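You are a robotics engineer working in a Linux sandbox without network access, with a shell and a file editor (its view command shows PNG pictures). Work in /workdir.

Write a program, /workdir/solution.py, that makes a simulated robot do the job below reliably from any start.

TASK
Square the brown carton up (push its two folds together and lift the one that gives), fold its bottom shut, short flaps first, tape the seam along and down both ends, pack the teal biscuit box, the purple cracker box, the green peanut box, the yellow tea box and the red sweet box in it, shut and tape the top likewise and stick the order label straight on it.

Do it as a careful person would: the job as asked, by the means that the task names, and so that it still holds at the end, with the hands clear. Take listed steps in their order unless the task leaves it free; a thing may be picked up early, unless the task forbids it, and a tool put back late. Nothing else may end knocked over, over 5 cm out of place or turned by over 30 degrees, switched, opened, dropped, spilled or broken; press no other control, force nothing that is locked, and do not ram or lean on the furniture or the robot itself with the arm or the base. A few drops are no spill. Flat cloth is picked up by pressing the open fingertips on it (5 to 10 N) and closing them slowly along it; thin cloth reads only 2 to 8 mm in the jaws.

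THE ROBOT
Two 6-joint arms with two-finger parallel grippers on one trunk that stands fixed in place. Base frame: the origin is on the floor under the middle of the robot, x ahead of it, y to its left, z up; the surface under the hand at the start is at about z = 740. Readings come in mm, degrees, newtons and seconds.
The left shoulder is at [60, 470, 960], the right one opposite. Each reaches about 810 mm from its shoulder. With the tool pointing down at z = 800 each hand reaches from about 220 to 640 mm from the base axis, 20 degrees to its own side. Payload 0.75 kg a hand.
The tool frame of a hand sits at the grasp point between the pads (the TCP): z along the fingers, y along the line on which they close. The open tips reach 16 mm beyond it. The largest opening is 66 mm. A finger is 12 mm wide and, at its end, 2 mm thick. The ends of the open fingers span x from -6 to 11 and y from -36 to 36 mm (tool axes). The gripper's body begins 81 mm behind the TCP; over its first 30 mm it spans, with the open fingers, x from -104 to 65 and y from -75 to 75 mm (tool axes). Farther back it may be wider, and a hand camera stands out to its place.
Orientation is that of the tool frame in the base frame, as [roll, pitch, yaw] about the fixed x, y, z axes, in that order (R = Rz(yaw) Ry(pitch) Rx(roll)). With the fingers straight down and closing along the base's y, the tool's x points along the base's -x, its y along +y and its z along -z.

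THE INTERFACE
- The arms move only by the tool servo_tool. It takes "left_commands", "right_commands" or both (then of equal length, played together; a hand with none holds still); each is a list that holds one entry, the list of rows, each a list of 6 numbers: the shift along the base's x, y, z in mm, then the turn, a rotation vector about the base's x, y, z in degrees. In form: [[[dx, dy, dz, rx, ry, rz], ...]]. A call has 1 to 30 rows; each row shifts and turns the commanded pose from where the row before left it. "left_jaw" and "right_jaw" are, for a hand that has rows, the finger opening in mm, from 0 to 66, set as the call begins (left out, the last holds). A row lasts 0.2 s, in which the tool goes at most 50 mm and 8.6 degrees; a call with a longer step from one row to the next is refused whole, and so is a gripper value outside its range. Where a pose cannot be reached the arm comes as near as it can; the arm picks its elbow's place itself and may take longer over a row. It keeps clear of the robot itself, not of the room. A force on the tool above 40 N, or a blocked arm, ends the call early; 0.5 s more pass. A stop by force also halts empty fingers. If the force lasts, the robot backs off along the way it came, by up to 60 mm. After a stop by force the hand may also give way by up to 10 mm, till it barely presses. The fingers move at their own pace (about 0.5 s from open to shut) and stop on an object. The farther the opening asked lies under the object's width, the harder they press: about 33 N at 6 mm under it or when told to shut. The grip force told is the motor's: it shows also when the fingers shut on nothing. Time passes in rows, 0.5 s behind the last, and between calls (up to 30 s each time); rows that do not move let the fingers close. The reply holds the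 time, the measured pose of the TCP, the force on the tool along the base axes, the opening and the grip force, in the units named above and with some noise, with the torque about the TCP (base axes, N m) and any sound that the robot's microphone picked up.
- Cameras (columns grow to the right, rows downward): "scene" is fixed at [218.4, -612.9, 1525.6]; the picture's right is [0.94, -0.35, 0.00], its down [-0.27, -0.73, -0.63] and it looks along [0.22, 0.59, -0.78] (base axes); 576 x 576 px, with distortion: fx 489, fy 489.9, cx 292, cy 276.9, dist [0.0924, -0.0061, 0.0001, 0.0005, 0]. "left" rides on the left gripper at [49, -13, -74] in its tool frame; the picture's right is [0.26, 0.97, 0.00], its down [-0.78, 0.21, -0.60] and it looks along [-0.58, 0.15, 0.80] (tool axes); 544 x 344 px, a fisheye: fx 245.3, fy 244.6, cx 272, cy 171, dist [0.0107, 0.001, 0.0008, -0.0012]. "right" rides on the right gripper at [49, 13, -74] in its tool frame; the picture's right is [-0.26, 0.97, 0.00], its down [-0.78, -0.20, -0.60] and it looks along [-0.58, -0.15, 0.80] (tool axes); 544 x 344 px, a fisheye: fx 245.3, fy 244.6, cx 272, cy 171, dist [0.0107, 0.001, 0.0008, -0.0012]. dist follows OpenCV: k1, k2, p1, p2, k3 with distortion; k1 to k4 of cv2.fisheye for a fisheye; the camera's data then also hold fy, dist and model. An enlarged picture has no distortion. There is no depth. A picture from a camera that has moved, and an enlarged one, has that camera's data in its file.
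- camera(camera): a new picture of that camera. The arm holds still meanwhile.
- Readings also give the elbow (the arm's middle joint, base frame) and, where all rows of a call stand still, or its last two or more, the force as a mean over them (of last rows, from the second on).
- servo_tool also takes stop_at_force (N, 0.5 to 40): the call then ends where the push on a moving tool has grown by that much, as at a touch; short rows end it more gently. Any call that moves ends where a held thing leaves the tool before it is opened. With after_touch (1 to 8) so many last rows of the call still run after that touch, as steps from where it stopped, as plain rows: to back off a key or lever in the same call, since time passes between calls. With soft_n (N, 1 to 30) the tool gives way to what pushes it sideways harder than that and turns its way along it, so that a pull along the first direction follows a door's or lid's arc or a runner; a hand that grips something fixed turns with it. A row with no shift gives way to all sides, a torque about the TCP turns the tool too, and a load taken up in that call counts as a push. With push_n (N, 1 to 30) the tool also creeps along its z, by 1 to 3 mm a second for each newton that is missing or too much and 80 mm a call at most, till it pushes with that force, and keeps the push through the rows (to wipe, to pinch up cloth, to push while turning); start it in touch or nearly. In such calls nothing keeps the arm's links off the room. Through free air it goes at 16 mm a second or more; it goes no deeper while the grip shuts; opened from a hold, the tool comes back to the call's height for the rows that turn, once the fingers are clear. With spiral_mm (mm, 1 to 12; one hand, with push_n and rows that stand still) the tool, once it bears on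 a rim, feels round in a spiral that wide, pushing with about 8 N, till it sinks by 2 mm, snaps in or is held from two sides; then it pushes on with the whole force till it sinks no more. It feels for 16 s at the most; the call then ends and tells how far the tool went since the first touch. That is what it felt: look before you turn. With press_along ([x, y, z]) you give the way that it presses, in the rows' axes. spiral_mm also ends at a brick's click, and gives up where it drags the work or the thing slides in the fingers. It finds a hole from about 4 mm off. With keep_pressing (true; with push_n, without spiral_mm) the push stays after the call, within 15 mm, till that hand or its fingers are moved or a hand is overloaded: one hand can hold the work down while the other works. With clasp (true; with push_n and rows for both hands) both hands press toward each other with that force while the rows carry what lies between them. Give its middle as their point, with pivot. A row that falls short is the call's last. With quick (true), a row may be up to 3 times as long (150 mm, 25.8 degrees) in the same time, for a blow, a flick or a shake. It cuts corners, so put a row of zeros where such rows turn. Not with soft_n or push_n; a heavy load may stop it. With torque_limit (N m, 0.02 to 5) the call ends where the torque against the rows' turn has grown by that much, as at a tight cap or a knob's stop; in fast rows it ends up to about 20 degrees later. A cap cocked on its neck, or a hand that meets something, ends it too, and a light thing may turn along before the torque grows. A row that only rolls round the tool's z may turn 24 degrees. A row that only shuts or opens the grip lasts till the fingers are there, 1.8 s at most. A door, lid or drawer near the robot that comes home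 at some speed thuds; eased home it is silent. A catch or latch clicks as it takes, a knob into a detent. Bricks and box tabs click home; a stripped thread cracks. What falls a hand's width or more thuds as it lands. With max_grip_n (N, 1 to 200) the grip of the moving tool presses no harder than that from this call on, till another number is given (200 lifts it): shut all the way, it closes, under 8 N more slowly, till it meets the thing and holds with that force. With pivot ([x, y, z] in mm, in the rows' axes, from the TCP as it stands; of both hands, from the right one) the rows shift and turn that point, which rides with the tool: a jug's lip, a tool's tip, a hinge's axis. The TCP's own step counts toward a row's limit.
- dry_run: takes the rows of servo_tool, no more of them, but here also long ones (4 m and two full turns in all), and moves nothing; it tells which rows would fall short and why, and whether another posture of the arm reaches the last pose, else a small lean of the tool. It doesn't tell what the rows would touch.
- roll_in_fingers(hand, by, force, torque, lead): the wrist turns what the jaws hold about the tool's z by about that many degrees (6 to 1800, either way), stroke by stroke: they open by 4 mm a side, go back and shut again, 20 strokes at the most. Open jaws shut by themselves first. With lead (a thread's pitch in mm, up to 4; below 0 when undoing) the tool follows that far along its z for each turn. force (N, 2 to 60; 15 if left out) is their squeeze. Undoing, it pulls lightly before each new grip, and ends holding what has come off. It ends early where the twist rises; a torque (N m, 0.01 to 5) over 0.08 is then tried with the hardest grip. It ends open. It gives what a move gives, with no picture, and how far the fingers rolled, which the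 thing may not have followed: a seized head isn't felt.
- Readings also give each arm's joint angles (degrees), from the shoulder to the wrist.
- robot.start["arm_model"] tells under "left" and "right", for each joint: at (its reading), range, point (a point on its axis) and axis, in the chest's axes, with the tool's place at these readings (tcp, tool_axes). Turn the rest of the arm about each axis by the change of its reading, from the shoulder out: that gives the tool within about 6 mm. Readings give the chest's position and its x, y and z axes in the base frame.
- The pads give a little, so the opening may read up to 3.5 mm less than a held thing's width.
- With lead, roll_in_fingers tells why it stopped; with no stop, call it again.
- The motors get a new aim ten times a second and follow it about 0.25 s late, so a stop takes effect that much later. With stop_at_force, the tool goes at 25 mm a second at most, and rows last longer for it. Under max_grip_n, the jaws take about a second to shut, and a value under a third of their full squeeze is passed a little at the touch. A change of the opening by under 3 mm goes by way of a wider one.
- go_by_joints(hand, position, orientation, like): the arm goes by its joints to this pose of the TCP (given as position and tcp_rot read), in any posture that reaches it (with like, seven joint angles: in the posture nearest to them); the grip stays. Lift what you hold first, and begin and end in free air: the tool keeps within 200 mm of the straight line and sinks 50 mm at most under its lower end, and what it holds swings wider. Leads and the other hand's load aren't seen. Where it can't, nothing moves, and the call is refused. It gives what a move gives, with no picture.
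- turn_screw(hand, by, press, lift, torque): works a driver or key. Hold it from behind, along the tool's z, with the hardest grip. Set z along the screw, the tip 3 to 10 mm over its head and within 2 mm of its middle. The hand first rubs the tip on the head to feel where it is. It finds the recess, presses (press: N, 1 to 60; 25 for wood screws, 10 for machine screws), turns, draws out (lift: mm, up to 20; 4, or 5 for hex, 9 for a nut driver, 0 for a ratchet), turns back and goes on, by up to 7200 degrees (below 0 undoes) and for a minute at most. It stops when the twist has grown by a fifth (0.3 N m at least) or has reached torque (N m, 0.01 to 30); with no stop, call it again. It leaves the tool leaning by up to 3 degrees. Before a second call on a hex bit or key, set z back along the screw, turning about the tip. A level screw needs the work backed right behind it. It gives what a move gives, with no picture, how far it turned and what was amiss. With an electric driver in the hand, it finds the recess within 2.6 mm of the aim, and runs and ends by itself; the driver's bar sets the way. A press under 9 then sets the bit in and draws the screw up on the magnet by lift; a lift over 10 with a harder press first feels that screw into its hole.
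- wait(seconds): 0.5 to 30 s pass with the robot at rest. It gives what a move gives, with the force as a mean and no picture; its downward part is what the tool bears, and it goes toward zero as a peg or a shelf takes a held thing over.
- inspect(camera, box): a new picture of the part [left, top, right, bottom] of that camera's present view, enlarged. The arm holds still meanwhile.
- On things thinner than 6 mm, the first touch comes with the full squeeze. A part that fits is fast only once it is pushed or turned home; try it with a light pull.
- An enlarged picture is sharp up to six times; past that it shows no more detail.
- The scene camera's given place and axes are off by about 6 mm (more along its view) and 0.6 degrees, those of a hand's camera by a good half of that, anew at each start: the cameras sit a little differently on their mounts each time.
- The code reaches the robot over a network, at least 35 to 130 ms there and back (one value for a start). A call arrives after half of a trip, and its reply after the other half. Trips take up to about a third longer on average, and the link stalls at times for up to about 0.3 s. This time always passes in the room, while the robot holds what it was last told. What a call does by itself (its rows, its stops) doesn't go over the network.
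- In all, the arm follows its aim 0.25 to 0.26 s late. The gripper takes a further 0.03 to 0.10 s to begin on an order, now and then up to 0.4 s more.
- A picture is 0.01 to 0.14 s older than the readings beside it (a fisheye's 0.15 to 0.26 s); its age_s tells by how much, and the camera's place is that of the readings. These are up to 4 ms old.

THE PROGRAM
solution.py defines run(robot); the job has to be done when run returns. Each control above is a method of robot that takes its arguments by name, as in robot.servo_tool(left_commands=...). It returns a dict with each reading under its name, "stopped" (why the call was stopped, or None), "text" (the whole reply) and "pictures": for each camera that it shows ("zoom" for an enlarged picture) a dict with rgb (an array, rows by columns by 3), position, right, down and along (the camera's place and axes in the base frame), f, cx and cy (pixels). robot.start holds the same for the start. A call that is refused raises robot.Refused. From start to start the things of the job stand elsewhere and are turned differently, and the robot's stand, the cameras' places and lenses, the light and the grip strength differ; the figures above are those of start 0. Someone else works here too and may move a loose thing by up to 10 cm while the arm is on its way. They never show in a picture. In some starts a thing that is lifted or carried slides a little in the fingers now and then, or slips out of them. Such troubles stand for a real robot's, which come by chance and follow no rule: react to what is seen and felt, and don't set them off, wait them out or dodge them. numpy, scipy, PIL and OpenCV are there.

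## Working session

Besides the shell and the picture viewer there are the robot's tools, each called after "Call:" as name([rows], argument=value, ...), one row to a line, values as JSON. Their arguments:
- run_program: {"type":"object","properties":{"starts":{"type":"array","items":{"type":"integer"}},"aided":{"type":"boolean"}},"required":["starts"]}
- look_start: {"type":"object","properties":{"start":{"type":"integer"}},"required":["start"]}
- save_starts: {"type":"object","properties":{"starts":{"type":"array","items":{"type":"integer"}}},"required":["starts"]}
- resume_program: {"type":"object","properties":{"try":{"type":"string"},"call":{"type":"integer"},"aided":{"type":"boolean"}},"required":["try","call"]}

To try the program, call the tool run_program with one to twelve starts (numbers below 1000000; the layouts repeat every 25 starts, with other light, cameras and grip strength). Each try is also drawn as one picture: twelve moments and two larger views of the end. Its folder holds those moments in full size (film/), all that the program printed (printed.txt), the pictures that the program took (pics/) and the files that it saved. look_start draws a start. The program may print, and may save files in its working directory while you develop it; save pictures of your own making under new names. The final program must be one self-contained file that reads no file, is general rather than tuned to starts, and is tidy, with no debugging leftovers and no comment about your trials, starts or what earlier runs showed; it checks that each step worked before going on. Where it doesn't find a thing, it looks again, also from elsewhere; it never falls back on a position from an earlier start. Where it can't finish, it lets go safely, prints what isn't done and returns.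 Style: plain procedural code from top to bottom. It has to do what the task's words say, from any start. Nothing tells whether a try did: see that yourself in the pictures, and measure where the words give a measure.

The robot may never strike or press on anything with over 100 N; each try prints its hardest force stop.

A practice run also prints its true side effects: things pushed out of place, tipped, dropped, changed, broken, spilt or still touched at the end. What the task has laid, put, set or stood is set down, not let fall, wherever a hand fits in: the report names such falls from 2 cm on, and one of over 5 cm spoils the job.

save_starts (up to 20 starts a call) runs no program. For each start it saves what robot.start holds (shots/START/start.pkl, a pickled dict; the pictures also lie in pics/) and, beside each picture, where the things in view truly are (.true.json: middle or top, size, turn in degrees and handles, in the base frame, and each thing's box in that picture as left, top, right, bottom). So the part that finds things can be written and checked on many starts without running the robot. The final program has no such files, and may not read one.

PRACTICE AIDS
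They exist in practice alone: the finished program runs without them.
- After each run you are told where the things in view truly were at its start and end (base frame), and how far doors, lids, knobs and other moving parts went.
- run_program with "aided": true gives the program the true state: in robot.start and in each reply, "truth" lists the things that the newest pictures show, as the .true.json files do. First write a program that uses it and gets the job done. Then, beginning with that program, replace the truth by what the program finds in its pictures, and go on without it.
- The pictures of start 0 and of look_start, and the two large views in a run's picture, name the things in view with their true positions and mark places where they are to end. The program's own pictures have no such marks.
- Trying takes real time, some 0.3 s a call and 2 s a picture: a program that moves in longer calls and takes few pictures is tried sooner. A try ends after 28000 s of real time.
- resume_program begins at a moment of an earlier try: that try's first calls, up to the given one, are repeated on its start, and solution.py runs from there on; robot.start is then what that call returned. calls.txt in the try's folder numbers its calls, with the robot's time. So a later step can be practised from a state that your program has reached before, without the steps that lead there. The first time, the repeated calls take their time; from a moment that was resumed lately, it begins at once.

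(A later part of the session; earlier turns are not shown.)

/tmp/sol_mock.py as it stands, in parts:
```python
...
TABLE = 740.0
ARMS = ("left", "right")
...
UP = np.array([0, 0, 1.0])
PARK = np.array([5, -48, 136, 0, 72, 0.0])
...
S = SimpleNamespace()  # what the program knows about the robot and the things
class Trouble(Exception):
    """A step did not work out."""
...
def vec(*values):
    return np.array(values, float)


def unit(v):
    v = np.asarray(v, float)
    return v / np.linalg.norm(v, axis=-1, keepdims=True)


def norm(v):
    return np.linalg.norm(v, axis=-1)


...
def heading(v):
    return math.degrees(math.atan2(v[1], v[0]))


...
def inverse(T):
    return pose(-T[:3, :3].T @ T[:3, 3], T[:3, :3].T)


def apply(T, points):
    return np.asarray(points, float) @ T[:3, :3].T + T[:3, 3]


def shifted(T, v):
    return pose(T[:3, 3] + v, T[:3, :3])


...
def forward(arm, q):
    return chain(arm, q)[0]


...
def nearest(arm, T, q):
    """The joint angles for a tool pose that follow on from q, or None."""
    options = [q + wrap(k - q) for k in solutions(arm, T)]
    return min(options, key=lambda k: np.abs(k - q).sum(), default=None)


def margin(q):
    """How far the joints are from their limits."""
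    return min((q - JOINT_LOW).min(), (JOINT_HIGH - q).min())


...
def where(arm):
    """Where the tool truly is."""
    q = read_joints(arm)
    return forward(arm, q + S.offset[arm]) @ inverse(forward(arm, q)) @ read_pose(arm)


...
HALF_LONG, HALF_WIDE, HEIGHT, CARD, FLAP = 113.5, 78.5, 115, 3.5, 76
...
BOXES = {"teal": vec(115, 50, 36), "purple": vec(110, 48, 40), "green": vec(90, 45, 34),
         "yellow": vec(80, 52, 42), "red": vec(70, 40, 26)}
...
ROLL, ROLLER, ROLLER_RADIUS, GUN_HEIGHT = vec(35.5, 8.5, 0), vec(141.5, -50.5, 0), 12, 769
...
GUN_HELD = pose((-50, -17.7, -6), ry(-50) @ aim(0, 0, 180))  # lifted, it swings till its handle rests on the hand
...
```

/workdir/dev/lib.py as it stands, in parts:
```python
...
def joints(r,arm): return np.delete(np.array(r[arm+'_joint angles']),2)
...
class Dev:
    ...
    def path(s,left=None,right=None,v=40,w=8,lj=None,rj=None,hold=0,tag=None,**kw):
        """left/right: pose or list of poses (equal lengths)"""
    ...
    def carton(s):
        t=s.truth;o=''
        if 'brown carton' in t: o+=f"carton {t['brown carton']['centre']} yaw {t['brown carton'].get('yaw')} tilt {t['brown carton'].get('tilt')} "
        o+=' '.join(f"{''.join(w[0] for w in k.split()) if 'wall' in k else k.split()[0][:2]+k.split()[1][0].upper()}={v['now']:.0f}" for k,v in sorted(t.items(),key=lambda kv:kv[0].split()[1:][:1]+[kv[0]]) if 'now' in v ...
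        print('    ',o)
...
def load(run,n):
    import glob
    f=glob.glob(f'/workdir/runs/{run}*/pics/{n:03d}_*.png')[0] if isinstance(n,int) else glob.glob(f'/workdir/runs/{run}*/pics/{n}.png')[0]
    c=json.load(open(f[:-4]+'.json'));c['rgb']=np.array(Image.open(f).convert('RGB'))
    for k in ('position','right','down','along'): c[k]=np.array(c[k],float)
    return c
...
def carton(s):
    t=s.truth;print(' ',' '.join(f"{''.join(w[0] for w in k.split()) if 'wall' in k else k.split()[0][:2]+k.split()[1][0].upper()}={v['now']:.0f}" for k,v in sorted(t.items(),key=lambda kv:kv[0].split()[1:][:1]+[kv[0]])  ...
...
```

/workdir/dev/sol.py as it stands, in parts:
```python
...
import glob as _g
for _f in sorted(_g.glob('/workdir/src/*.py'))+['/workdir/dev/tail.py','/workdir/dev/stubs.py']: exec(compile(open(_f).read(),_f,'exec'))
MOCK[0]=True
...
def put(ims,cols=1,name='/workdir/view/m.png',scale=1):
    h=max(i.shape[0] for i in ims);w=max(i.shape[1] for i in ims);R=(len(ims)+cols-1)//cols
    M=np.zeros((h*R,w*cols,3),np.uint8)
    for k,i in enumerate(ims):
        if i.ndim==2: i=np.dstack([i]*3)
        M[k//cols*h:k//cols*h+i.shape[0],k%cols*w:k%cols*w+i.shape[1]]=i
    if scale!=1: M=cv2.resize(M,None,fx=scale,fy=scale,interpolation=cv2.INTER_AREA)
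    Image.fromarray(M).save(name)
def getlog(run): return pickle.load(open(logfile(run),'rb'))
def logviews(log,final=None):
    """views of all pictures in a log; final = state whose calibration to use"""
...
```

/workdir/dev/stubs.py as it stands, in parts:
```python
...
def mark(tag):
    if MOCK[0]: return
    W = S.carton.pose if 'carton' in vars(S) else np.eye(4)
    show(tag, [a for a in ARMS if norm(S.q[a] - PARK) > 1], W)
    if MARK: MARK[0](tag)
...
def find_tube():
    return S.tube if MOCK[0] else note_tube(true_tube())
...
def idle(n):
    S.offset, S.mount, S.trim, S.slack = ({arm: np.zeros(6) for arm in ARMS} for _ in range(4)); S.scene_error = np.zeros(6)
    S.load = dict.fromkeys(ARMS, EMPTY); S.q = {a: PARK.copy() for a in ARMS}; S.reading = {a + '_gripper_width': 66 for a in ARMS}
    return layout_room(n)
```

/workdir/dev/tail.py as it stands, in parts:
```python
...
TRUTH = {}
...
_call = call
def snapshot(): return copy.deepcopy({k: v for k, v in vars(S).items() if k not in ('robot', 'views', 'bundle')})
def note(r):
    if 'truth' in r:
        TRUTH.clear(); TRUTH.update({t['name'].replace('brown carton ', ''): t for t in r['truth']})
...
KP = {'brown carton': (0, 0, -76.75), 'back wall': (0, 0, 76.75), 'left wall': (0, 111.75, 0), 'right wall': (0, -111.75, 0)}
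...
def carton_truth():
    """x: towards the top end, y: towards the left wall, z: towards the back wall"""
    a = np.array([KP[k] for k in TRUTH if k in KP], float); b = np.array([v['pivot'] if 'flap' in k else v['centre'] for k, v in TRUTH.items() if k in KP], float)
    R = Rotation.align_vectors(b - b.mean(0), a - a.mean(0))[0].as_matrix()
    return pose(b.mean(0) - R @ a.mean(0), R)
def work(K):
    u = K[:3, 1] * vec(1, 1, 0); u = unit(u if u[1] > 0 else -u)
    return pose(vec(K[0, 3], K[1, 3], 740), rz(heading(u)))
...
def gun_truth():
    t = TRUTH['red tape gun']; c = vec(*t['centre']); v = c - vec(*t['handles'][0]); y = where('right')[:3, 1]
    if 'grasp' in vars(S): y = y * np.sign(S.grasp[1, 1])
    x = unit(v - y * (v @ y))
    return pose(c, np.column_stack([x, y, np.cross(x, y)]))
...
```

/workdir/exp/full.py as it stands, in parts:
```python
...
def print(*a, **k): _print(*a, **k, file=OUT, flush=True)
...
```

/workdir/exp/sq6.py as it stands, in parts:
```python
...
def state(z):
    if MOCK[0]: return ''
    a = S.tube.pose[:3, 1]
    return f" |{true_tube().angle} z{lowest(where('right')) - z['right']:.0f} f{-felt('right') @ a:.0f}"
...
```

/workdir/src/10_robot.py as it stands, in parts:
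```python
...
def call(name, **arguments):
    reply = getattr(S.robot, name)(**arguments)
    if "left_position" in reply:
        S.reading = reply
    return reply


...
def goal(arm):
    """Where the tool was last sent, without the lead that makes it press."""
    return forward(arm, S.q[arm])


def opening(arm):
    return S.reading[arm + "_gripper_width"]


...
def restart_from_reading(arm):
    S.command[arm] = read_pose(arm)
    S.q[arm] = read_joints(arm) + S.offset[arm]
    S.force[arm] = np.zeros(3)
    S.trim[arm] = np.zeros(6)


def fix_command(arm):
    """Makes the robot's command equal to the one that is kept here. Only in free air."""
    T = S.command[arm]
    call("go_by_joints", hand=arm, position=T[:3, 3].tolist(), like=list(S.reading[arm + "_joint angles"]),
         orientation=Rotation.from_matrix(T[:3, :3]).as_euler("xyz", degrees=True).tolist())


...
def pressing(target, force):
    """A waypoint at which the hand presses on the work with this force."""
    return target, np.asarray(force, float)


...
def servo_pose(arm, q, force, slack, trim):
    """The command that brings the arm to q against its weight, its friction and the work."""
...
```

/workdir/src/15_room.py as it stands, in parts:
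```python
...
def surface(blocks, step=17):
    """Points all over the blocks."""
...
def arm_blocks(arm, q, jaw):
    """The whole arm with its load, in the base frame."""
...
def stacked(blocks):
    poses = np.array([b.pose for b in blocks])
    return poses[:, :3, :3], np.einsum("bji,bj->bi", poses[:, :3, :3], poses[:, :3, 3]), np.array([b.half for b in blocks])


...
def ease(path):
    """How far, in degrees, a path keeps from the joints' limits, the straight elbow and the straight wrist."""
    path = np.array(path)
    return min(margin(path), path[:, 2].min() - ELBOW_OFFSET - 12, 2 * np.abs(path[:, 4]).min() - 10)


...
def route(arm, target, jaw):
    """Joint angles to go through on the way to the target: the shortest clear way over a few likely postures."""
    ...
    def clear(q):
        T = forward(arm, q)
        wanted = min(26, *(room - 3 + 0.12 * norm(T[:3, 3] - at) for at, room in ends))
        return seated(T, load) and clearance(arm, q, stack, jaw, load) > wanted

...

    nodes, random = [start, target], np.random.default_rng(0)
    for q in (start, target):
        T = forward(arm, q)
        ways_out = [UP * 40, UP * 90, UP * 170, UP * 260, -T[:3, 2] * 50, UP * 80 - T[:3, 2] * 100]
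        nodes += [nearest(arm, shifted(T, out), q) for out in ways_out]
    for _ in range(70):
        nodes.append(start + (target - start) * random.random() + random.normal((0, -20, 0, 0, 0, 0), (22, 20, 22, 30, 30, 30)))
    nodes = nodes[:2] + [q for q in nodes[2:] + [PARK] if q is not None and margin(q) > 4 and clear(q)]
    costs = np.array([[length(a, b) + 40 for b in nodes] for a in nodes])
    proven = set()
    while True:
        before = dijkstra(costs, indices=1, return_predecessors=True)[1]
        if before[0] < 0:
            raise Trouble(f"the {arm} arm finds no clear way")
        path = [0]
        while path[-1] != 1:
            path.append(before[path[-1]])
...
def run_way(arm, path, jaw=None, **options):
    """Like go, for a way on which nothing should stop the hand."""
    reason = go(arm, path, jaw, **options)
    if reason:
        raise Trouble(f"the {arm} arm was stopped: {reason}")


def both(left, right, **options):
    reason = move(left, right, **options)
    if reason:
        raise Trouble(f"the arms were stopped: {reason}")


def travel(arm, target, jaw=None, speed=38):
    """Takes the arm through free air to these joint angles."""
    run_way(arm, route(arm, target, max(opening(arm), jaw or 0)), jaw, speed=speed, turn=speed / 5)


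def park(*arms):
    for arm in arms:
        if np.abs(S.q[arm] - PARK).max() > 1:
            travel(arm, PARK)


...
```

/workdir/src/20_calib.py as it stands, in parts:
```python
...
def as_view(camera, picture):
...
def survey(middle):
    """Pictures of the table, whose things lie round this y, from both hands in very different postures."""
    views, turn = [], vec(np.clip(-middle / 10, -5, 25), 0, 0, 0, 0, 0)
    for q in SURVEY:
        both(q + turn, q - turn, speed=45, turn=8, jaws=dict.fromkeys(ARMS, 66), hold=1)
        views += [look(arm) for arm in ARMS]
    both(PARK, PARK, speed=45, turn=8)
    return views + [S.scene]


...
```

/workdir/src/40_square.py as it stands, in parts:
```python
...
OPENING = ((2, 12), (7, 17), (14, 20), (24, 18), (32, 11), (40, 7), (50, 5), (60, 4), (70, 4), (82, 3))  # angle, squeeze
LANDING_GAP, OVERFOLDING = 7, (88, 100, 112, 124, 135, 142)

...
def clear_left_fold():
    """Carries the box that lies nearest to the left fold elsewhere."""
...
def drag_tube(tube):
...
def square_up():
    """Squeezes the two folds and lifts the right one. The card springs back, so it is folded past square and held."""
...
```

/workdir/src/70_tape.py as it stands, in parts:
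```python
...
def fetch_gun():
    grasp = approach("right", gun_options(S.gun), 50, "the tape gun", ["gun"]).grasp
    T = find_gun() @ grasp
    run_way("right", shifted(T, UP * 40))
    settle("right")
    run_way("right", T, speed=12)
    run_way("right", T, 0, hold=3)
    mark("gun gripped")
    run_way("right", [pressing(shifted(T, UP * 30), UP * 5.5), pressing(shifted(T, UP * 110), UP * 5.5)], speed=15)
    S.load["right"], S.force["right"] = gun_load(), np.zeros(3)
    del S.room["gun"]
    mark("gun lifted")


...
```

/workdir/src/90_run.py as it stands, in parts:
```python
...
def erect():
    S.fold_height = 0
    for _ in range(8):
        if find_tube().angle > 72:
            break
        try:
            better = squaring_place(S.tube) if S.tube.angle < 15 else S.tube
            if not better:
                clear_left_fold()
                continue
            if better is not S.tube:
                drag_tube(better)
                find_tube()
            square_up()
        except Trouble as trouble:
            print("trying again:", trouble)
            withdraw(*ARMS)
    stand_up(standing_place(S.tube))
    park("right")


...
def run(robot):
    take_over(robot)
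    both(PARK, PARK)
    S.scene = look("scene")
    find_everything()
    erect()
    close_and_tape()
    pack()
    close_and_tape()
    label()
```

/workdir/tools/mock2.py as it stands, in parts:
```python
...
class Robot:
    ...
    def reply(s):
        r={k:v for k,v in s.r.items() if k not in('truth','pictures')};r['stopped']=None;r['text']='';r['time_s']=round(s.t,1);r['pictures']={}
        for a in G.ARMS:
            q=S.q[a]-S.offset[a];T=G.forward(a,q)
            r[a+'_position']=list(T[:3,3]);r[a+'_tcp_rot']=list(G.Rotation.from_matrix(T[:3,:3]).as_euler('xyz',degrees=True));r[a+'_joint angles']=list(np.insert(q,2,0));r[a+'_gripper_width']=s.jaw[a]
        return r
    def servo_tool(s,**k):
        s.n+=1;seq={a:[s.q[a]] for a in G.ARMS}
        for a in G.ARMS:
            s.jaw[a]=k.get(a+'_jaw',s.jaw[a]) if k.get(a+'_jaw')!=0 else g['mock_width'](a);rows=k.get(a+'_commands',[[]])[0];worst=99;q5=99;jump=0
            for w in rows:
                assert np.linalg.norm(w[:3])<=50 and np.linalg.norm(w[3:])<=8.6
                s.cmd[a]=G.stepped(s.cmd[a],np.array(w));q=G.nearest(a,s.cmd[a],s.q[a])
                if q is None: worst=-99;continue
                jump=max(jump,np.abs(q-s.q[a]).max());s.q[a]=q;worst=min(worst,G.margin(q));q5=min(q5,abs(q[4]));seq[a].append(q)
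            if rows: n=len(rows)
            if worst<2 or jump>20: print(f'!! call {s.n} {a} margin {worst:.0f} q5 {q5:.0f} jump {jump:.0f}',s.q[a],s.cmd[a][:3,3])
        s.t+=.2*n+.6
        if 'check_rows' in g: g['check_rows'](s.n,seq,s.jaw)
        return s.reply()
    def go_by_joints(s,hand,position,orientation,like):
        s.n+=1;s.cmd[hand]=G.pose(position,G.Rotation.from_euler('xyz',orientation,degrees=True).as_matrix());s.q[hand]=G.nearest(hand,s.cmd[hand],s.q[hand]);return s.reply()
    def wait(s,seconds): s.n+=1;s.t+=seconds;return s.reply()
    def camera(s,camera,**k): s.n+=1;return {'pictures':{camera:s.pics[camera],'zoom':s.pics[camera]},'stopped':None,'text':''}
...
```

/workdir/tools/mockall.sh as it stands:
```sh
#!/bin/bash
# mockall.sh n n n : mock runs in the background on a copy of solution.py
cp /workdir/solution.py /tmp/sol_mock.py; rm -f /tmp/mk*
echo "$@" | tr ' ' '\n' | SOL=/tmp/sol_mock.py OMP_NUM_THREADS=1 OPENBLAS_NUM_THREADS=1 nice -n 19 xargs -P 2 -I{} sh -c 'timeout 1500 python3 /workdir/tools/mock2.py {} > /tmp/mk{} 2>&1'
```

View /workdir/view/m.png

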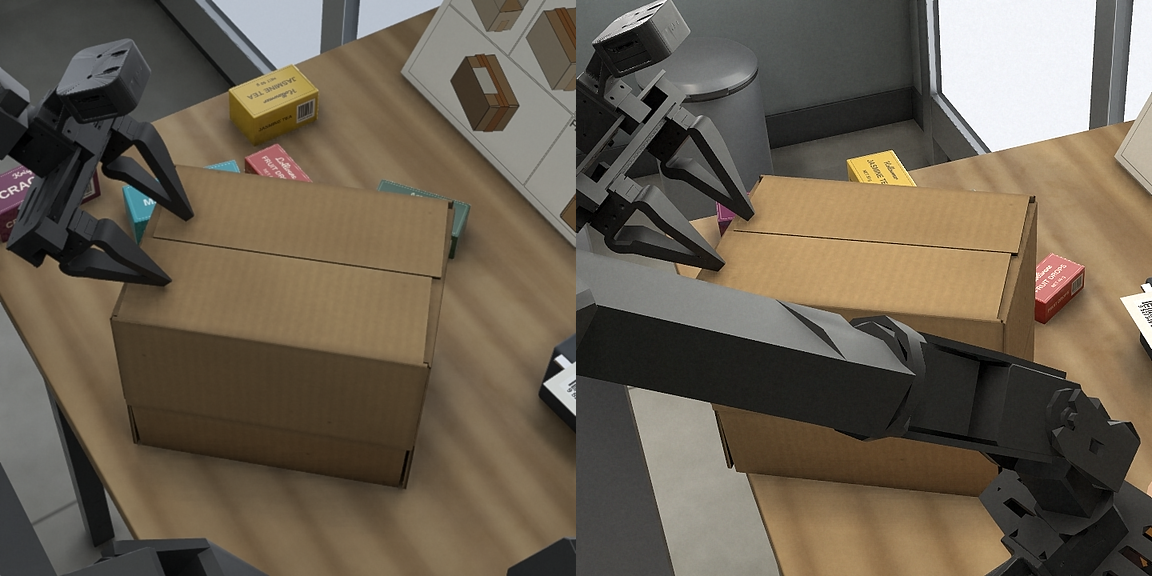

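```bash
cd /workdir && python3 - <<'E'
s=open('dev/tail.py').read()
s=s.replace("def snapshot(): return copy.deepcopy({k: v for k, v in vars(S).items() if k not in ('robot', 'views', 'bundle')})",
"def snapshot(): return {k: v if k in ('scene', 'load') and not isinstance(v, dict) else dict(v) if k in ('room', 'load') else copy.deepcopy(v) for k, v in vars(S).items() if k not in ('robot', 'views', 'bundle')}")
s=s.replace("y = where('right')[:3, 1]\n    if 'grasp' in vars(S): y = y * np.sign(S.grasp[1, 1])\n","y = where('right')[:3, 1] * np.sign(GUN_HELD[1, 1])\n")
open('dev/tail.py','w').write(s)
E
cat > /tmp/t8.py <<'E'
import sys; sys.path.insert(0,'/workdir/dev')
from sol import *
ims=[]
for run in ('077_start6','077_start24','064'):
    st,log=getlog(run)
    for n,(name,kw,r,s) in enumerate(log):
        if 'truth' in r and 'load' in s and s['load']['right'].weight>5:
            vars(S).update(s); note(r)
            if 'red tape gun' in TRUTH and name=='servo_tool' and (run!='064' or n>225):
                K=gun_truth(); G=inverse(K)@where('right'); W=S.carton.pose
                if sum(k in KP for k in TRUTH)>2: W=work(carton_truth())
                t=TRUTH['red tape gun']
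                print(run,n+1,G[:3,3],'beta',round(heading((-G[2,2],G[0,2]))),'roller',(apply(inverse(W),apply(K,ROLLER))-(0,0,S.carton.legs+HEIGHT)).round(),'nose',(W[:3,:3].T@K[:3,0]*100).round(),[l for l in r['text'].split('\n') if 'heard' in l])
    V=[v for v in logviews(log) if 'load' in v.state and v.state['load']['right'].weight>5]
    ims+=[v.rgb for v in V if v.camera=='right'][:2]
    if run=='077_start24': ims+=[v.rgb for v in logviews(log) if v.n>213]
print(len(ims)); put(ims[:6],3,scale=0.8)
E
timeout 200 python3 /tmp/t8.py
```

```text
077_start6 177 [-46.8 -18.7  -4. ] beta 35 roller [-155.   43.   -9.] nose [ 13.  25. -96.] []
077_start6 178 [-46.6 -18.7  -3.9] beta 36 roller [-141.   40.  -34.] nose [ 14.  24. -96.] []
077_start6 179 [-46.3 -18.5  -4. ] beta 35 roller [-143.   44.  -36.] nose [ 14.  24. -96.] []
077_start6 180 [-46.3 -19.2  -3.6] beta 35 roller [-142.   47.  -35.] nose [ 13.  26. -96.] []
077_start6 181 [-47.  -19.   -3.8] beta 35 roller [-127.   46.  -36.] nose [ 14.  26. -96.] []
077_start6 182 [-46.5 -22.   -4. ] beta 35 roller [-113.   44.  -35.] nose [ 13.  27. -95.] []
077_start6 183 [-45.6 -22.4  -3.7] beta 34 roller [-111.   43.    7.] nose [ 12.  27. -95.] []
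077_start6 184 [-48.  -19.6  -3.4] beta 35 roller [-104.   44.   33.] nose [  0.  25. -97.] []
077_start6 185 [-47.7 -19.9  -4.5] beta 34 roller [-104.   48.   32.] nose [  0.  26. -96.] []
077_start6 186 [-47.9 -20.   -4.4] beta 35 roller [-107.   54.   15.] nose [ -1.  28. -96.] []
077_start6 187 [-48.  -19.3  -4.2] beta 34 roller [-54.  53.  16.] nose [ -1.  29. -96.] []
077_start6 188 [-48.3 -19.5  -3.6] beta 34 roller [-54.  53.  16.] nose [ -1.  29. -96.] []
077_start6 189 [-48.6 -20.1  -3.2] beta 34 roller [-53.  54.  16.] nose [  0.  28. -96.] []
077_start6 190 [-47.9 -19.5  -3.5] beta 34 roller [-53.  52.  18.] nose [  0.  29. -96.] []
077_start6 191 [-48.7 -19.4  -3.4] beta 34 roller [93. 48. 17.] nose [ -1.  29. -96.] []
077_start6 192 [-49.7 -20.9  -2.7] beta 33 roller [111.  45.  36.] nose [-67.  28. -69.] []
077_start6 193 [-50.4 -21.1  -2.5] beta 34 roller [139.  41.   6.] nose [-81.  27. -52.] []
077_start6 194 [-50.3 -21.1  -1.9] beta 33 roller [136.  45.  -2.] nose [-81.  30. -51.] []
077_start6 195 [-49.9 -20.2  -2.6] beta 34 roller [137.  45.   1.] nose [-81.  29. -51.] []
077_start6 196 [-50.6 -20.4  -1.8] beta 31 roller [110.  47.  11.] nose [-78.  42. -46.] []
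077_start6 197 [-48.8 -21.6  -0.7] beta 24 roller [113.  45.   5.] nose [-74.  57. -36.] []
077_start6 198 [-47.1 -20.9  -0.4] beta 15 roller [143.  50.  -1.] nose [-34.  67. -66.] []
077_start6 199 [-47.1 -20.3  -0.3] beta 15 roller [225.  38.  -5.] nose [-33.  63. -71.] []
077_start6 200 [-46.5 -19.8  -1.4] beta 15 roller [ 81.  65. 112.] nose [ 10.  55. -83.] []
077_start6 201 [-46.3 -19.6  -1.5] beta 15 roller [ 82.  63. 111.] nose [ 10.  54. -83.] []
077_start6 202 [-46.3 -16.4  -0.1] beta 16 roller [-317.  107.   75.] nose [-45. -83.  34.] []
077_start6 203 [-46.4 -16.7   0.1] beta 15 roller [-368.  164.   13.] nose [-72. -63.  31.] []
077_start6 204 [-46.4 -16.2  -0.2] beta 16 roller [-367.  164.  -28.] nose [-71. -63.  30.] []
077_start6 205 [-46.2 -16.3  -0.6] beta 15 roller [-368.  166.  -56.] nose [-71. -63.  31.] []
077_start24 185 [-59.2 -11.4 -12.3] beta 48 roller [-148.   10.  -27.] nose [ 13.   2. -99.] []
077_start24 186 [-58.4 -11.  -12.4] beta 48 roller [-130.    7.  -53.] nose [ 14.   2. -99.] []
077_start24 187 [-58.6 -11.5 -12.5] beta 48 roller [-134.   13.  -55.] nose [ 13.   3. -99.] []
077_start24 188 [-59.2 -11.3 -12.1] beta 48 roller [-127.   14.  -54.] nose [ 13.   3. -99.] []
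077_start24 189 [-57.8 -15.7 -11.5] beta 47 roller [-112.    9.  -53.] nose [ 14.   5. -99.] []
077_start24 190 [-58.  -16.3 -11.5] beta 48 roller [-110.    7.   -9.] nose [ 14.   3. -99.] ['heard: rip']
077_start24 191 [-60.3 -11.8 -12. ] beta 48 roller [-116.   11.   16.] nose [  -1.    2. -100.] []
077_start24 192 [-60.4 -11.7 -12. ] beta 48 roller [-108.   18.   12.] nose [  -2.    5. -100.] []
077_start24 193 [-60.6 -11.6 -11.9] beta 47 roller [-78.  11.  12.] nose [   2.    5. -100.] []
077_start24 194 [-60.9 -11.8 -11.7] beta 47 roller [-87.  11.  11.] nose [   1.    4. -100.] []
077_start24 195 [-61.  -10.9 -11.6] beta 47 roller [-91.  11.  10.] nose [   1.    4. -100.] ['heard: rip']
077_start24 196 [-60.8 -10.7 -11.7] beta 47 roller [-46.  11.   9.] nose [  -0.    4. -100.] ['heard: rip']
077_start24 197 [-60.7 -10.8 -11.6] beta 47 roller [-44.  10.  10.] nose [  -0.    3. -100.] []
077_start24 198 [-60.7 -11.2 -11.7] beta 47 roller [-44.   9.  10.] nose [  -0.    3. -100.] []
077_start24 199 [-60.7 -10.2 -11.7] beta 47 roller [-43.   9.  10.] nose [  -0.    3. -100.] []
077_start24 200 [-59.7 -10.4 -12.2] beta 47 roller [99. 11. 10.] nose [  -1.    3. -100.] ['heard: rip, rip, rip, rip']
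077_start24 201 [-54.8 -10.  -13.9] beta 47 roller [112.  14.  16.] nose [-69.   3. -72.] []
077_start24 202 [-52.6 -10.9 -13.7] beta 47 roller [135.  14. -14.] nose [-85.   4. -53.] []
077_start24 203 [-55.5  -4.7 -14.9] beta 46 roller [112.  16. -19.] nose [-84.   8. -53.] ['heard: rip']
077_start24 204 [-56.1  -3.4 -15.3] beta 45 roller [111.  21. -51.] nose [-84.  11. -53.] ['heard: rip']
077_start24 205 [-58.7  -2.5 -14.4] beta 44 roller [116.  22. -47.] nose [-54.   9. -83.] ['heard: snap']
077_start24 206 [-58.8  -4.3 -14.5] beta 48 roller [175.  14. -50.] nose [-53.   3. -85.] []
077_start24 207 [-62.9  -8.4 -13. ] beta 48 roller [49. 13. 60.] nose [  -0.    3. -100.] []
077_start24 208 [-63.1  -8.3 -12.8] beta 47 roller [51.  9. 61.] nose [   0.    3. -100.] []
077_start24 209 [-56.  -21.3  -9.9] beta 48 roller [-352.   83.  113.] nose [-48. -87.  10.] []
077_start24 210 [-55.5 -19.9  -7.5] beta 48 roller [-370.  125.  -93.] nose [-58. -78. -25.] []
077_start24 211 [-55.3 -21.1  -8.3] beta 48 roller [-367.  123. -133.] nose [-57. -78. -25.] []
077_start24 212 [-56.1 -21.   -8.6] beta 48 roller [-366.  120. -159.] nose [-57. -79. -24.] []
064 232 [-50.8 -13.6  -5.4] beta 51 roller [-145.   -6.   36.] nose [ 13.  -3. -99.] []
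064 233 [-50.7 -13.6  -5.4] beta 51 roller [-135.   -8.  -45.] nose [ 13.  -2. -99.] []
064 234 [-50.4 -13.2  -5.5] beta 51 roller [-134.   -6.  -49.] nose [ 14.  -2. -99.] []
064 235 [-50.1 -13.3  -5.1] beta 51 roller [-126.   -3.  -49.] nose [ 13.  -1. -99.] []
064 236 [-50.7 -13.7  -5.2] beta 50 roller [-124.   -2.  -49.] nose [ 13.  -1. -99.] []
064 237 [-50.2 -16.6  -5.6] beta 50 roller [-115.   -3.  -48.] nose [ 14.  -0. -99.] ['heard: rip']
064 238 [-50.1 -17.5  -5.7] beta 50 roller [-110.   -5.  -49.] nose [ 14.  -0. -99.] []
064 239 [-50.1 -17.9  -5.5] beta 50 roller [-110.   -4.  -49.] nose [ 14.  -0. -99.] []
064 240 [-49.1 -19.3  -4.9] beta 50 roller [-108.   -4.  -40.] nose [ 15.   0. -99.] []
064 241 [-49.8 -19.5  -5.1] beta 51 roller [-108.   -4.  -37.] nose [ 15.   0. -99.] []
064 242 [-49.1 -19.2  -5.1] beta 50 roller [-108.   -2.  -30.] nose [ 14.   1. -99.] ['heard: rip']
064 243 [-48.9 -19.2  -4.5] beta 50 roller [-108.   -1.  -23.] nose [ 14.   1. -99.] []
064 244 [-48.6 -19.5  -5. ] beta 50 roller [-106.   -2.  -13.] nose [ 15.   1. -99.] []
064 245 [-49.  -20.   -4.9] beta 50 roller [-107.   -4.   -6.] nose [ 15.   1. -99.] ['heard: rip']
064 246 [-52.7 -13.6  -6.5] beta 50 roller [-98.  -1.  20.] nose [ 14.  -0. -99.] []
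064 247 [-53.8 -13.2  -6.1] beta 49 roller [-100.    4.   10.] nose [ 13.   1. -99.] ['heard: rip']
064 248 [-53.3 -12.4  -6.3] beta 49 roller [-48.   4.  10.] nose [ 13.   1. -99.] ['heard: rip']
064 249 [-53.4 -12.4  -6.2] beta 49 roller [-48.   4.  10.] nose [ 13.   1. -99.] []
064 250 [-53.4 -12.6  -6. ] beta 49 roller [-48.   4.  10.] nose [ 13.   1. -99.] []
064 251 [-53.7 -12.4  -6.7] beta 49 roller [-47.   4.  10.] nose [ 13.   1. -99.] []
064 252 [-52.8 -11.5  -7.4] beta 49 roller [ 3.  3. 10.] nose [  -0.    1. -100.] ['heard: rip, rip']
064 253 [-53.2 -11.3  -7.5] beta 49 roller [55.  4. 10.] nose [  -1.    1. -100.] ['heard: rip']
064 254 [-53.3 -11.3  -7.8] beta 49 roller [98.  2. 10.] nose [  -1.    2. -100.] ['heard: rip']
064 255 [-48.6 -10.4  -9.3] beta 50 roller [117.   2.  22.] nose [-69.   0. -72.] []
064 256 [-48.  -11.6  -9.8] beta 50 roller [142.   1.  -5.] nose [-85.   0. -53.] []
064 257 [-47.1 -10.9  -9.9] beta 50 roller [136.   6. -18.] nose [-86.   1. -51.] []
064 258 [-47.5 -11.3  -9.4] beta 50 roller [138.   4. -11.] nose [-84.   1. -54.] []
064 259 [-47.6 -11.5  -9.7] beta 49 roller [137.   8. -14.] nose [-85.   2. -53.] []
064 260 [-47.6 -10.5  -9.2] beta 50 roller [123.   5. -13.] nose [-84.   2. -54.] ['heard: rip']
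064 261 [-49.2  -8.  -10.1] beta 49 roller [116.   7. -16.] nose [-85.   4. -53.] []
064 262 [-49.8  -5.6 -10.2] beta 50 roller [112.   5. -16.] nose [-85.   4. -53.] ['heard: rip']
064 263 [-50.4  -5.  -11. ] beta 48 roller [110.   9. -15.] nose [-84.   7. -53.] []
064 264 [-50.6  -4.5 -11.3] beta 48 roller [110.  10. -19.] nose [-84.   8. -53.] []
064 265 [-50.3  -4.1 -11.4] beta 48 roller [110.  10. -27.] nose [-85.   8. -53.] []
064 266 [-51.1  -3.7 -11.1] beta 47 roller [109.  13. -36.] nose [-85.   9. -52.] ['heard: rip']
064 267 [-51.   -3.5 -11.4] beta 47 roller [109.  13. -43.] nose [-85.   9. -52.] []
064 268 [-51.   -3.3 -11.6] beta 47 roller [109.  13. -50.] nose [-85.   9. -52.] ['heard: snap, rip']
064 269 [-50.6  -3.2 -11.2] beta 47 roller [110.  13. -57.] nose [-85.   9. -52.] []
064 270 [-50.6  -3.6 -11.5] beta 47 roller [109.  13. -64.] nose [-85.  10. -52.] ['heard: rip']
064 271 [-51.5  -2.7 -11.2] beta 47 roller [109.  14. -66.] nose [-80.  10. -60.] ['heard: snap']
064 272 [-52.3  -3.3 -10.8] beta 47 roller [111.  13. -60.] nose [-74.   8. -67.] []
064 273 [-52.2  -2.6 -10.2] beta 47 roller [116.  10. -58.] nose [-67.   7. -74.] []
064 274 [-53.2  -2.4 -10.6] beta 46 roller [119.  11. -56.] nose [-58.   7. -81.] []
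064 275 [-54.1  -3.8 -10.9] beta 49 roller [179.   8. -45.] nose [-53.   2. -85.] []
064 276 [-55.9 -10.5  -8.4] beta 49 roller [48.  3. 71.] nose [   0.    1. -100.] []
064 277 [-56.  -11.1  -8. ] beta 49 roller [50.  1. 71.] nose [   1.    0. -100.] []
064 278 [-58.4 -21.   -6.8] beta 50 roller [-368.   70.  -30.] nose [-73. -62. -29.] []
064 279 [-58.8 -21.9  -6.3] beta 50 roller [-369.   72.  -64.] nose [-74. -62. -28.] []
064 280 [-57.7 -21.7  -6.1] beta 50 roller [-371.   71.  -88.] nose [-74. -62. -27.] []
3
```

View /workdir/view/m.png

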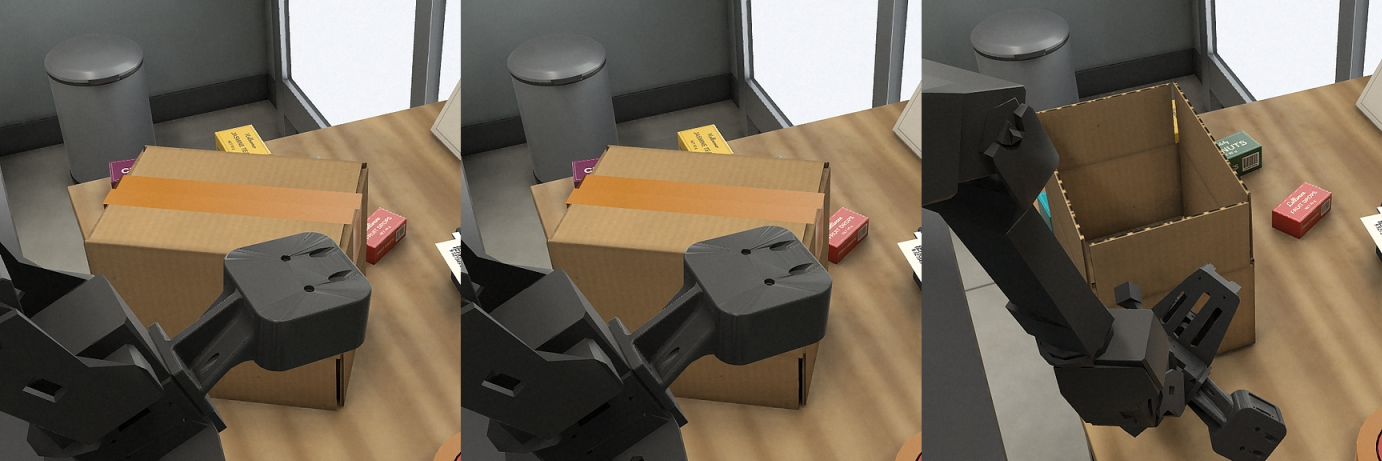

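```bash
cd /workdir && cat > /tmp/t8.py <<'E'
import sys; sys.path.insert(0,'/workdir/dev')
from sol import *
st,log=getlog('077_start24')
V=[v for v in logviews(log) if v.n>213]
a=cv2.resize(V[0].rgb[200:400,360:520],None,fx=3,fy=3,interpolation=cv2.INTER_CUBIC)
f=sorted(glob.glob('/workdir/runs/077_start24/film/*'));print([x.split('/')[-1] for x in f])
put([a]+[np.array(Image.open(x).convert('RGB')) for x in f[10:12]],3)
for n in range(25):
    j=json.load(open(f'/workdir/shots/{n}/pics/000_scene.json')); print(n,np.round(j['position']),np.round(j['along'],2),end=' | ')
E
timeout 200 python3 /tmp/t8.py
```

```text
['00_0s.png', '01_12s.png', '02_42s.png', '03_82s.png', '04_109s.png', '05_139s.png', '06_189s.png', '07_256s.png', '08_305s.png', '09_363s.png', '10_459s.png', '11_515s.png']
0 [ 218. -613. 1526.] [ 0.2  0.6 -0.8] | 1 [ 246. -825. 1382.] [ 0.2  0.7 -0.7] | 2 [  70.  458. 1585.] [ 0.4 -0.4 -0.8] | 3 [   43. -1153.  1591.] [ 0.3  0.7 -0.6] | 4 [  61.  544. 1543.] [ 0.4 -0.5 -0.8] | 5 [ 258. -602. 1482.] [ 0.2  0.7 -0.7] | 6 [ 139. -565. 1533.] [ 0.3  0.6 -0.8] | 7 [ 239. -607. 1448.] [ 0.2  0.7 -0.7] | 8 [ 247. -652. 1422.] [ 0.3  0.7 -0.6] | 9 [ 342. -579. 1405.] [ 0.1  0.8 -0.6] | 10 [ 291. -570. 1420.] [ 0.2  0.7 -0.7] | 11 [-410.  732. 1982.] [ 0.5 -0.5 -0.7] | 12 [  31.  362. 1555.] [ 0.4 -0.5 -0.8] | 13 [ 192.  780. 1630.] [ 0.2 -0.7 -0.7] | 14 [ 190. -504. 1558.] [ 0.2  0.6 -0.8] | 15 [ 140. -817. 1349.] [ 0.3  0.8 -0.6] | 16 [  19.  967. 1502.] [ 0.3 -0.8 -0.6] | 17 [ 248. -801. 1381.] [ 0.2  0.8 -0.6] | 18 [ 255. -579. 1568.] [ 0.2  0.6 -0.8] | 19 [ 238. -620. 1552.] [ 0.2  0.6 -0.8] | 20 [ 254.  703. 1334.] [ 0.2 -0.8 -0.6] | 21 [  34. 1001. 1510.] [ 0.4 -0.7 -0.6] | 22 [ 366.  798. 1306.] [ 0.1 -0.8 -0.5] | 23 [ 243.  532. 1432.] [ 0.3 -0.6 -0.7] |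 24 [ 199. -683. 1392.] [ 0.3  0.7 -0.6] | 
```

View /workdir/view/m.png

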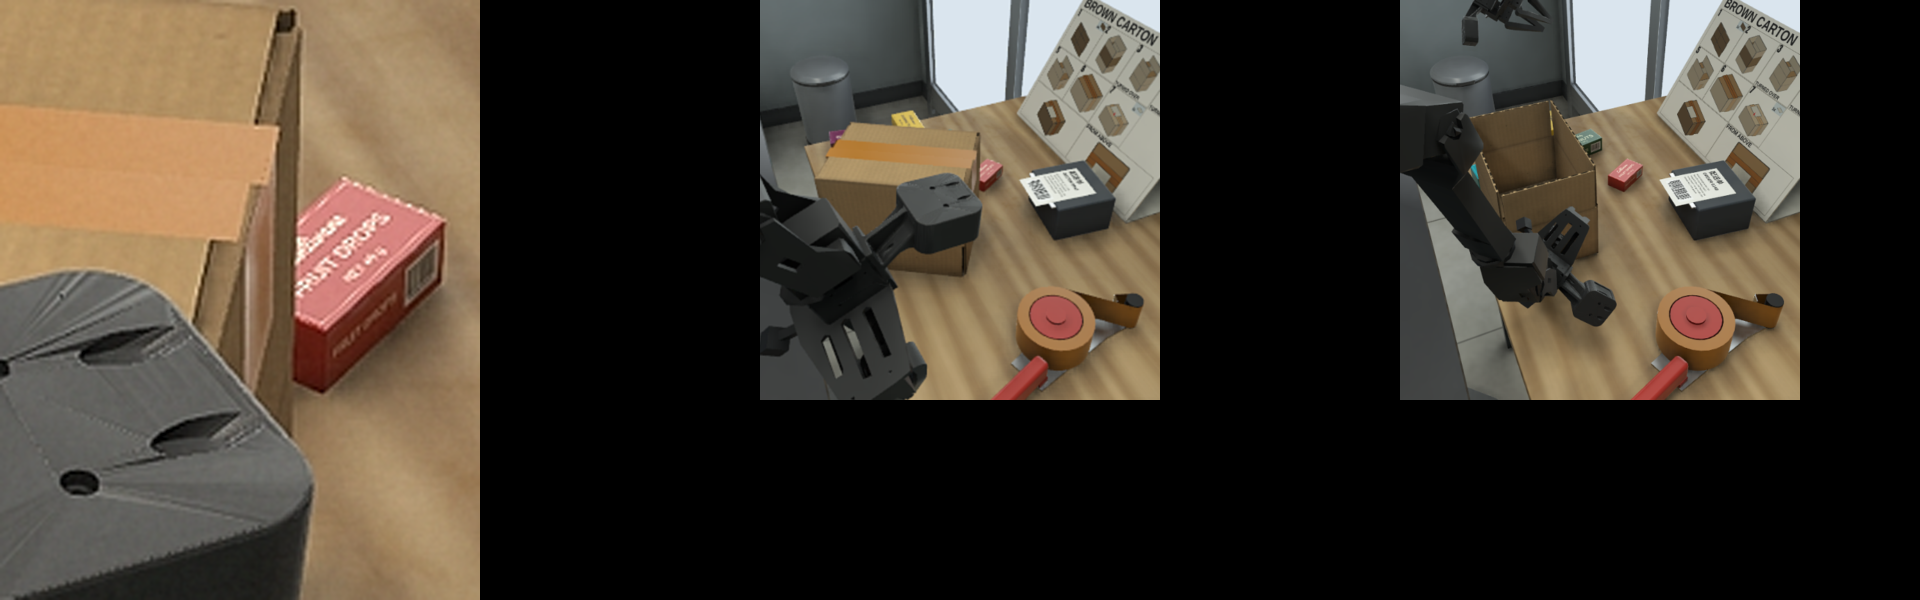

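```bash
cd /workdir
python3 - <<'E'
import re
def sub(f,a,b,n=1):
    s=open(f).read(); assert a in s,(f,a); open(f,'w').write(s.replace(a,b) if n==0 else s.replace(a,b,n))
sub('src/10_robot.py','''def fix_command(arm):
    """Makes the robot's command equal to the one that is kept here. Only in free air."""
    T = S.command[arm]
    call("go_by_joints", hand=arm, position=T[:3, 3].tolist(), like=list(S.reading[arm + "_joint angles"]),
         orientation=Rotation.from_matrix(T[:3, :3]).as_euler("xyz", degrees=True).tolist())
''','''def by_joints(arm, command, q):
    """Sets the command outright; the arm goes there by its joints. Only in free air."""
    S.command[arm], S.q[arm], S.force[arm], S.trim[arm] = command, q, np.zeros(3), np.zeros(6)
    reply = call("go_by_joints", hand=arm, position=command[:3, 3].tolist(), like=np.insert(q - S.offset[arm], 2, 0).tolist(),
                 orientation=Rotation.from_matrix(command[:3, :3]).as_euler("xyz", degrees=True).tolist())
    if reply["stopped"]:
        restart_from_reading(arm)
        raise Trouble(f"the {arm} arm was stopped: {reply['stopped']}")
''')
sub('src/10_robot.py','''        fix_command(arm)
''','''        by_joints(arm, S.command[arm], S.q[arm])
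''')
sub('src/15_room.py','''[PARK] if q is not None and margin(q) > 4 and clear(q)]
    costs = np.array([[length(a, b) + 40 for b in nodes] for a in nodes])''','''[PARK] if q is not None and ease([q]) > 4 and abs(q[4]) > 20 and clear(q)]
    costs = np.array([[length(a, b) + 40 + 200 * (a[4] * b[4] < 0) for b in nodes] for a in nodes])''')
sub('src/15_room.py','''    """Takes the arm through free air to these joint angles."""
    run_way(arm, route(arm, target, max(opening(arm), jaw or 0)), jaw, speed=speed, turn=speed / 5)


def park(*arms):
    for arm in arms:
        if np.abs(S.q[arm] - PARK).max() > 1:
            travel(arm, PARK)
''','''    """Takes the arm through free air to these joint angles. Through the straight wrist it has to go by its joints."""
    way = [S.q[arm]]
    for q in route(arm, target, max(opening(arm), jaw or 0)):
        last = way[-1]
        if last[4] * q[4] < 0:
            shares = sorted(np.clip((vec(-14, 14) - last[4]) / (q[4] - last[4]), 0, 1))
            before, after = (last + (q - last) * share for share in shares)
            run_way(arm, way[1:] + [before], jaw, speed=speed, turn=speed / 5)
            by_joints(arm, servo_pose(arm, after, np.zeros(3), 0, 0), after)
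            way = [after]
        way.append(q)
    run_way(arm, way[1:], jaw, speed=speed, turn=speed / 5)


def hidden(eye, points, blocks, short=4):
    """Which of the points one of the blocks hides from the eye."""
    axes, centres, half = stacked(blocks)
    start, length = (eye @ axes - centres)[:, None], norm(points - eye)
    along = unit(points - eye) @ axes + 1e-9
    middle, spread = -start / along, half[:, None] / np.abs(along)
    enter, leave = (middle - spread).max(-1), (middle + spread).min(-1)
    return ((enter < leave) & (leave > 0) & (enter < length - short)).any(0)


def parking_posture(arm, camera):
    """The arm folded up where it hides least of the table from the fixed camera."""
    middle = camera[1, 3] + camera[1, 2] * (TABLE - camera[2, 3]) / camera[2, 2]
    work = np.array(list(itertools.product(range(270, 660, 40), middle + np.arange(-380, 381, 40), (760, 930))), float)
    postures = [PARK + (turn, 0, 0, 0, 0, 0) for turn in (0, 20, -20, 40, -40, 55, -60)]
    return min(postures, key=lambda q: hidden(camera[:3, 3], work, arm_blocks(arm, q, 66)).sum() + abs(q[0] - PARK[0]) / 10)


def parked(arm):
    return np.abs(S.q[arm] - S.parking[arm]).max() < 1


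def park(*arms):
    for arm in arms:
        if not parked(arm):
            travel(arm, S.parking[arm])
''')
sub('src/15_room.py',"        if np.abs(S.q[arm] - PARK).max() > 1:\n            here","        if not parked(arm):\n            here")
sub('src/20_calib.py',"    both(PARK, PARK, speed=45, turn=8)\n","    both(*S.parking.values(), speed=45, turn=8)\n")
sub('src/90_run.py','''    both(PARK, PARK)
''','''    camera = as_view("scene", robot.start["pictures"]["scene"]).pose
    S.parking = {arm: parking_posture(arm, camera) for arm in ARMS}
    both(*S.parking.values())
''')
sub('src/90_run.py',"S.fold_height = 0\n    for _ in range(8):","S.fold_height = 1.2\n    for _ in range(12):")
sub('src/90_run.py','''            if not better:
                clear_left_fold()
                continue
            if better is not S.tube:
                drag_tube(better)
                find_tube()
            square_up()
''','''            if better is S.tube:
                square_up()
            elif better:
                drag_tube(better)
            else:
                clear_left_fold()
''')
sub('src/40_square.py',"(88, 100, 112, 124, 135, 142)","(88, 100, 112, 124, 135)")
sub('src/70_tape.py','''    run_way("right", T, 0, hold=3)
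    mark("gun gripped")
    run_way("right", [pressing(shifted(T, UP * 30), UP * 5.5), pressing(shifted(T, UP * 110), UP * 5.5)], speed=15)
''','''    run_way("right", T, 0, hold=6, max_grip_n=18)
    mark("gun gripped")
    run_way("right", [pressing(shifted(T, UP * 30), UP * 4), pressing(shifted(T, UP * 125), UP * 5.5)], speed=12)
    run_way("right", pressing(goal("right"), UP * 5.5), 0, hold=2, max_grip_n=200)
''')
sub('dev/stubs.py',"if norm(S.q[a] - PARK) > 1]","if not parked(a)]")
sub('dev/stubs.py',"S.q = {a: PARK.copy() for a in ARMS};","S.q = {a: PARK.copy() for a in ARMS}; S.parking = dict(S.q);")
sub('tools/mock2.py',"s.q[hand]=G.nearest(hand,s.cmd[hand],s.q[hand]);","s.q[hand]=G.nearest(hand,s.cmd[hand],np.delete(np.array(like),2));")
E
cat > /tmp/t9.py <<'E'
import sys; sys.path.insert(0,'/workdir/dev')
from sol import *
print(forward('right',PARK)[:3,3])
for n in range(25):
    d=idle(n); st=pickle.load(open(f'/workdir/shots/{n}/start.pkl','rb')); cam=as_view('scene',st['pictures']['scene']).pose
    P={a:parking_posture(a,cam) for a in ARMS}
    pts=surface([b for k,bl in S.room.items() if k in BOXES or k in('gun','carton') for b in bl],30)
    work=np.array(list(itertools.product(range(270,560,30),range(-300,100,30),(760,930))),float)
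    print(n,cam[:3,3].round(),round(cam[1,3]+cam[1,2]*(TABLE-cam[2,3])/cam[2,2]),round(d['L'][1,3]+145),[P[a][0] for a in ARMS],*[f"{100*hidden(cam[:3,3],p,[b for a in ARMS for b in arm_blocks(a,Q[a],66)]).mean():.0f}%" for Q in (P,dict.fromkeys(ARMS,PARK)) for p in (pts,work)])
E
timeout 100 python3 /tmp/t9.py
```

```text
[ 244.6 -453.8 1028.1]
0 [ 218. -613. 1526.] -22 -116 [np.float64(5.0), np.float64(-35.0)] 0% 0% 13% 9%
1 [ 246. -825. 1382.] -105 -228 [np.float64(5.0), np.float64(45.0)] 0% 0% 0% 13%
2 [  70.  458. 1585.] 12 0 [np.float64(-15.0), np.float64(5.0)] 0% 0% 1% 0%
3 [   43. -1153.  1591.] -77 -163 [np.float64(5.0), np.float64(60.0)] 0% 1% 9% 34%
4 [  61.  544. 1543.] 36 50 [np.float64(-35.0), np.float64(5.0)] 0% 0% 11% 0%
5 [ 258. -602. 1482.] 118 -34 [np.float64(5.0), np.float64(-15.0)] 0% 0% 9% 9%
6 [ 139. -565. 1533.] 39 -172 [np.float64(5.0), np.float64(-15.0)] 7% 0% 18% 7%
7 [ 239. -607. 1448.] 97 -77 [np.float64(5.0), np.float64(-15.0)] 1% 0% 10% 12%
8 [ 247. -652. 1422.] 121 -46 [np.float64(5.0), np.float64(-35.0)] 0% 0% 19% 19%
9 [ 342. -579. 1405.] 211 19 [np.float64(5.0), np.float64(5.0)] 0% 1% 0% 1%
10 [ 291. -570. 1420.] 177 37 [np.float64(5.0), np.float64(-15.0)] 0% 0% 3% 6%
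11 [-410.  732. 1982.] -238 -180 [np.float64(5.0), np.float64(-15.0)] 0% 0% 0% 0%
12 [  31.  362. 1555.] -140 -113 [np.float64(5.0), np.float64(5.0)] 0% 0% 0% 0%
13 [ 192.  780. 1630.] -212 -180 [np.float64(-15.0), np.float64(5.0)] 0% 0% 2% 0%
14 [ 190. -504. 1558.] 84 -60 [np.float64(5.0), np.float64(5.0)] 2% 0% 2% 0%
15 [ 140. -817. 1349.] -7 -209 [np.float64(5.0), np.float64(60.0)] 0% 1% 15% 47%
16 [  19.  967. 1502.] -90 11 [np.float64(60.0), np.float64(5.0)] 18% 19% 53% 66%
17 [ 248. -801. 1381.] 40 -83 [np.float64(5.0), np.float64(45.0)] 0% 0% 5% 12%
18 [ 255. -579. 1568.] 10 -153 [np.float64(5.0), np.float64(-15.0)] 0% 0% 7% 2%
19 [ 238. -620. 1552.] 5 15 [np.float64(5.0), np.float64(-15.0)] 0% 0% 5% 8%
20 [ 254.  703. 1334.] -31 -50 [np.float64(45.0), np.float64(5.0)] 0% 0% 21% 32%
21 [  34. 1001. 1510.] 9 0 [np.float64(60.0), np.float64(5.0)] 4% 16% 47% 61%
22 [ 366.  798. 1306.] -83 11 [np.float64(5.0), np.float64(5.0)] 0% 0% 0% 0%
23 [ 243.  532. 1432.] -97 -150 [np.float64(-15.0), np.float64(5.0)] 0% 0% 0% 0%
24 [ 199. -683. 1392.] 38 39 [np.float64(5.0), np.float64(60.0)] 1% 0% 33% 36%
```

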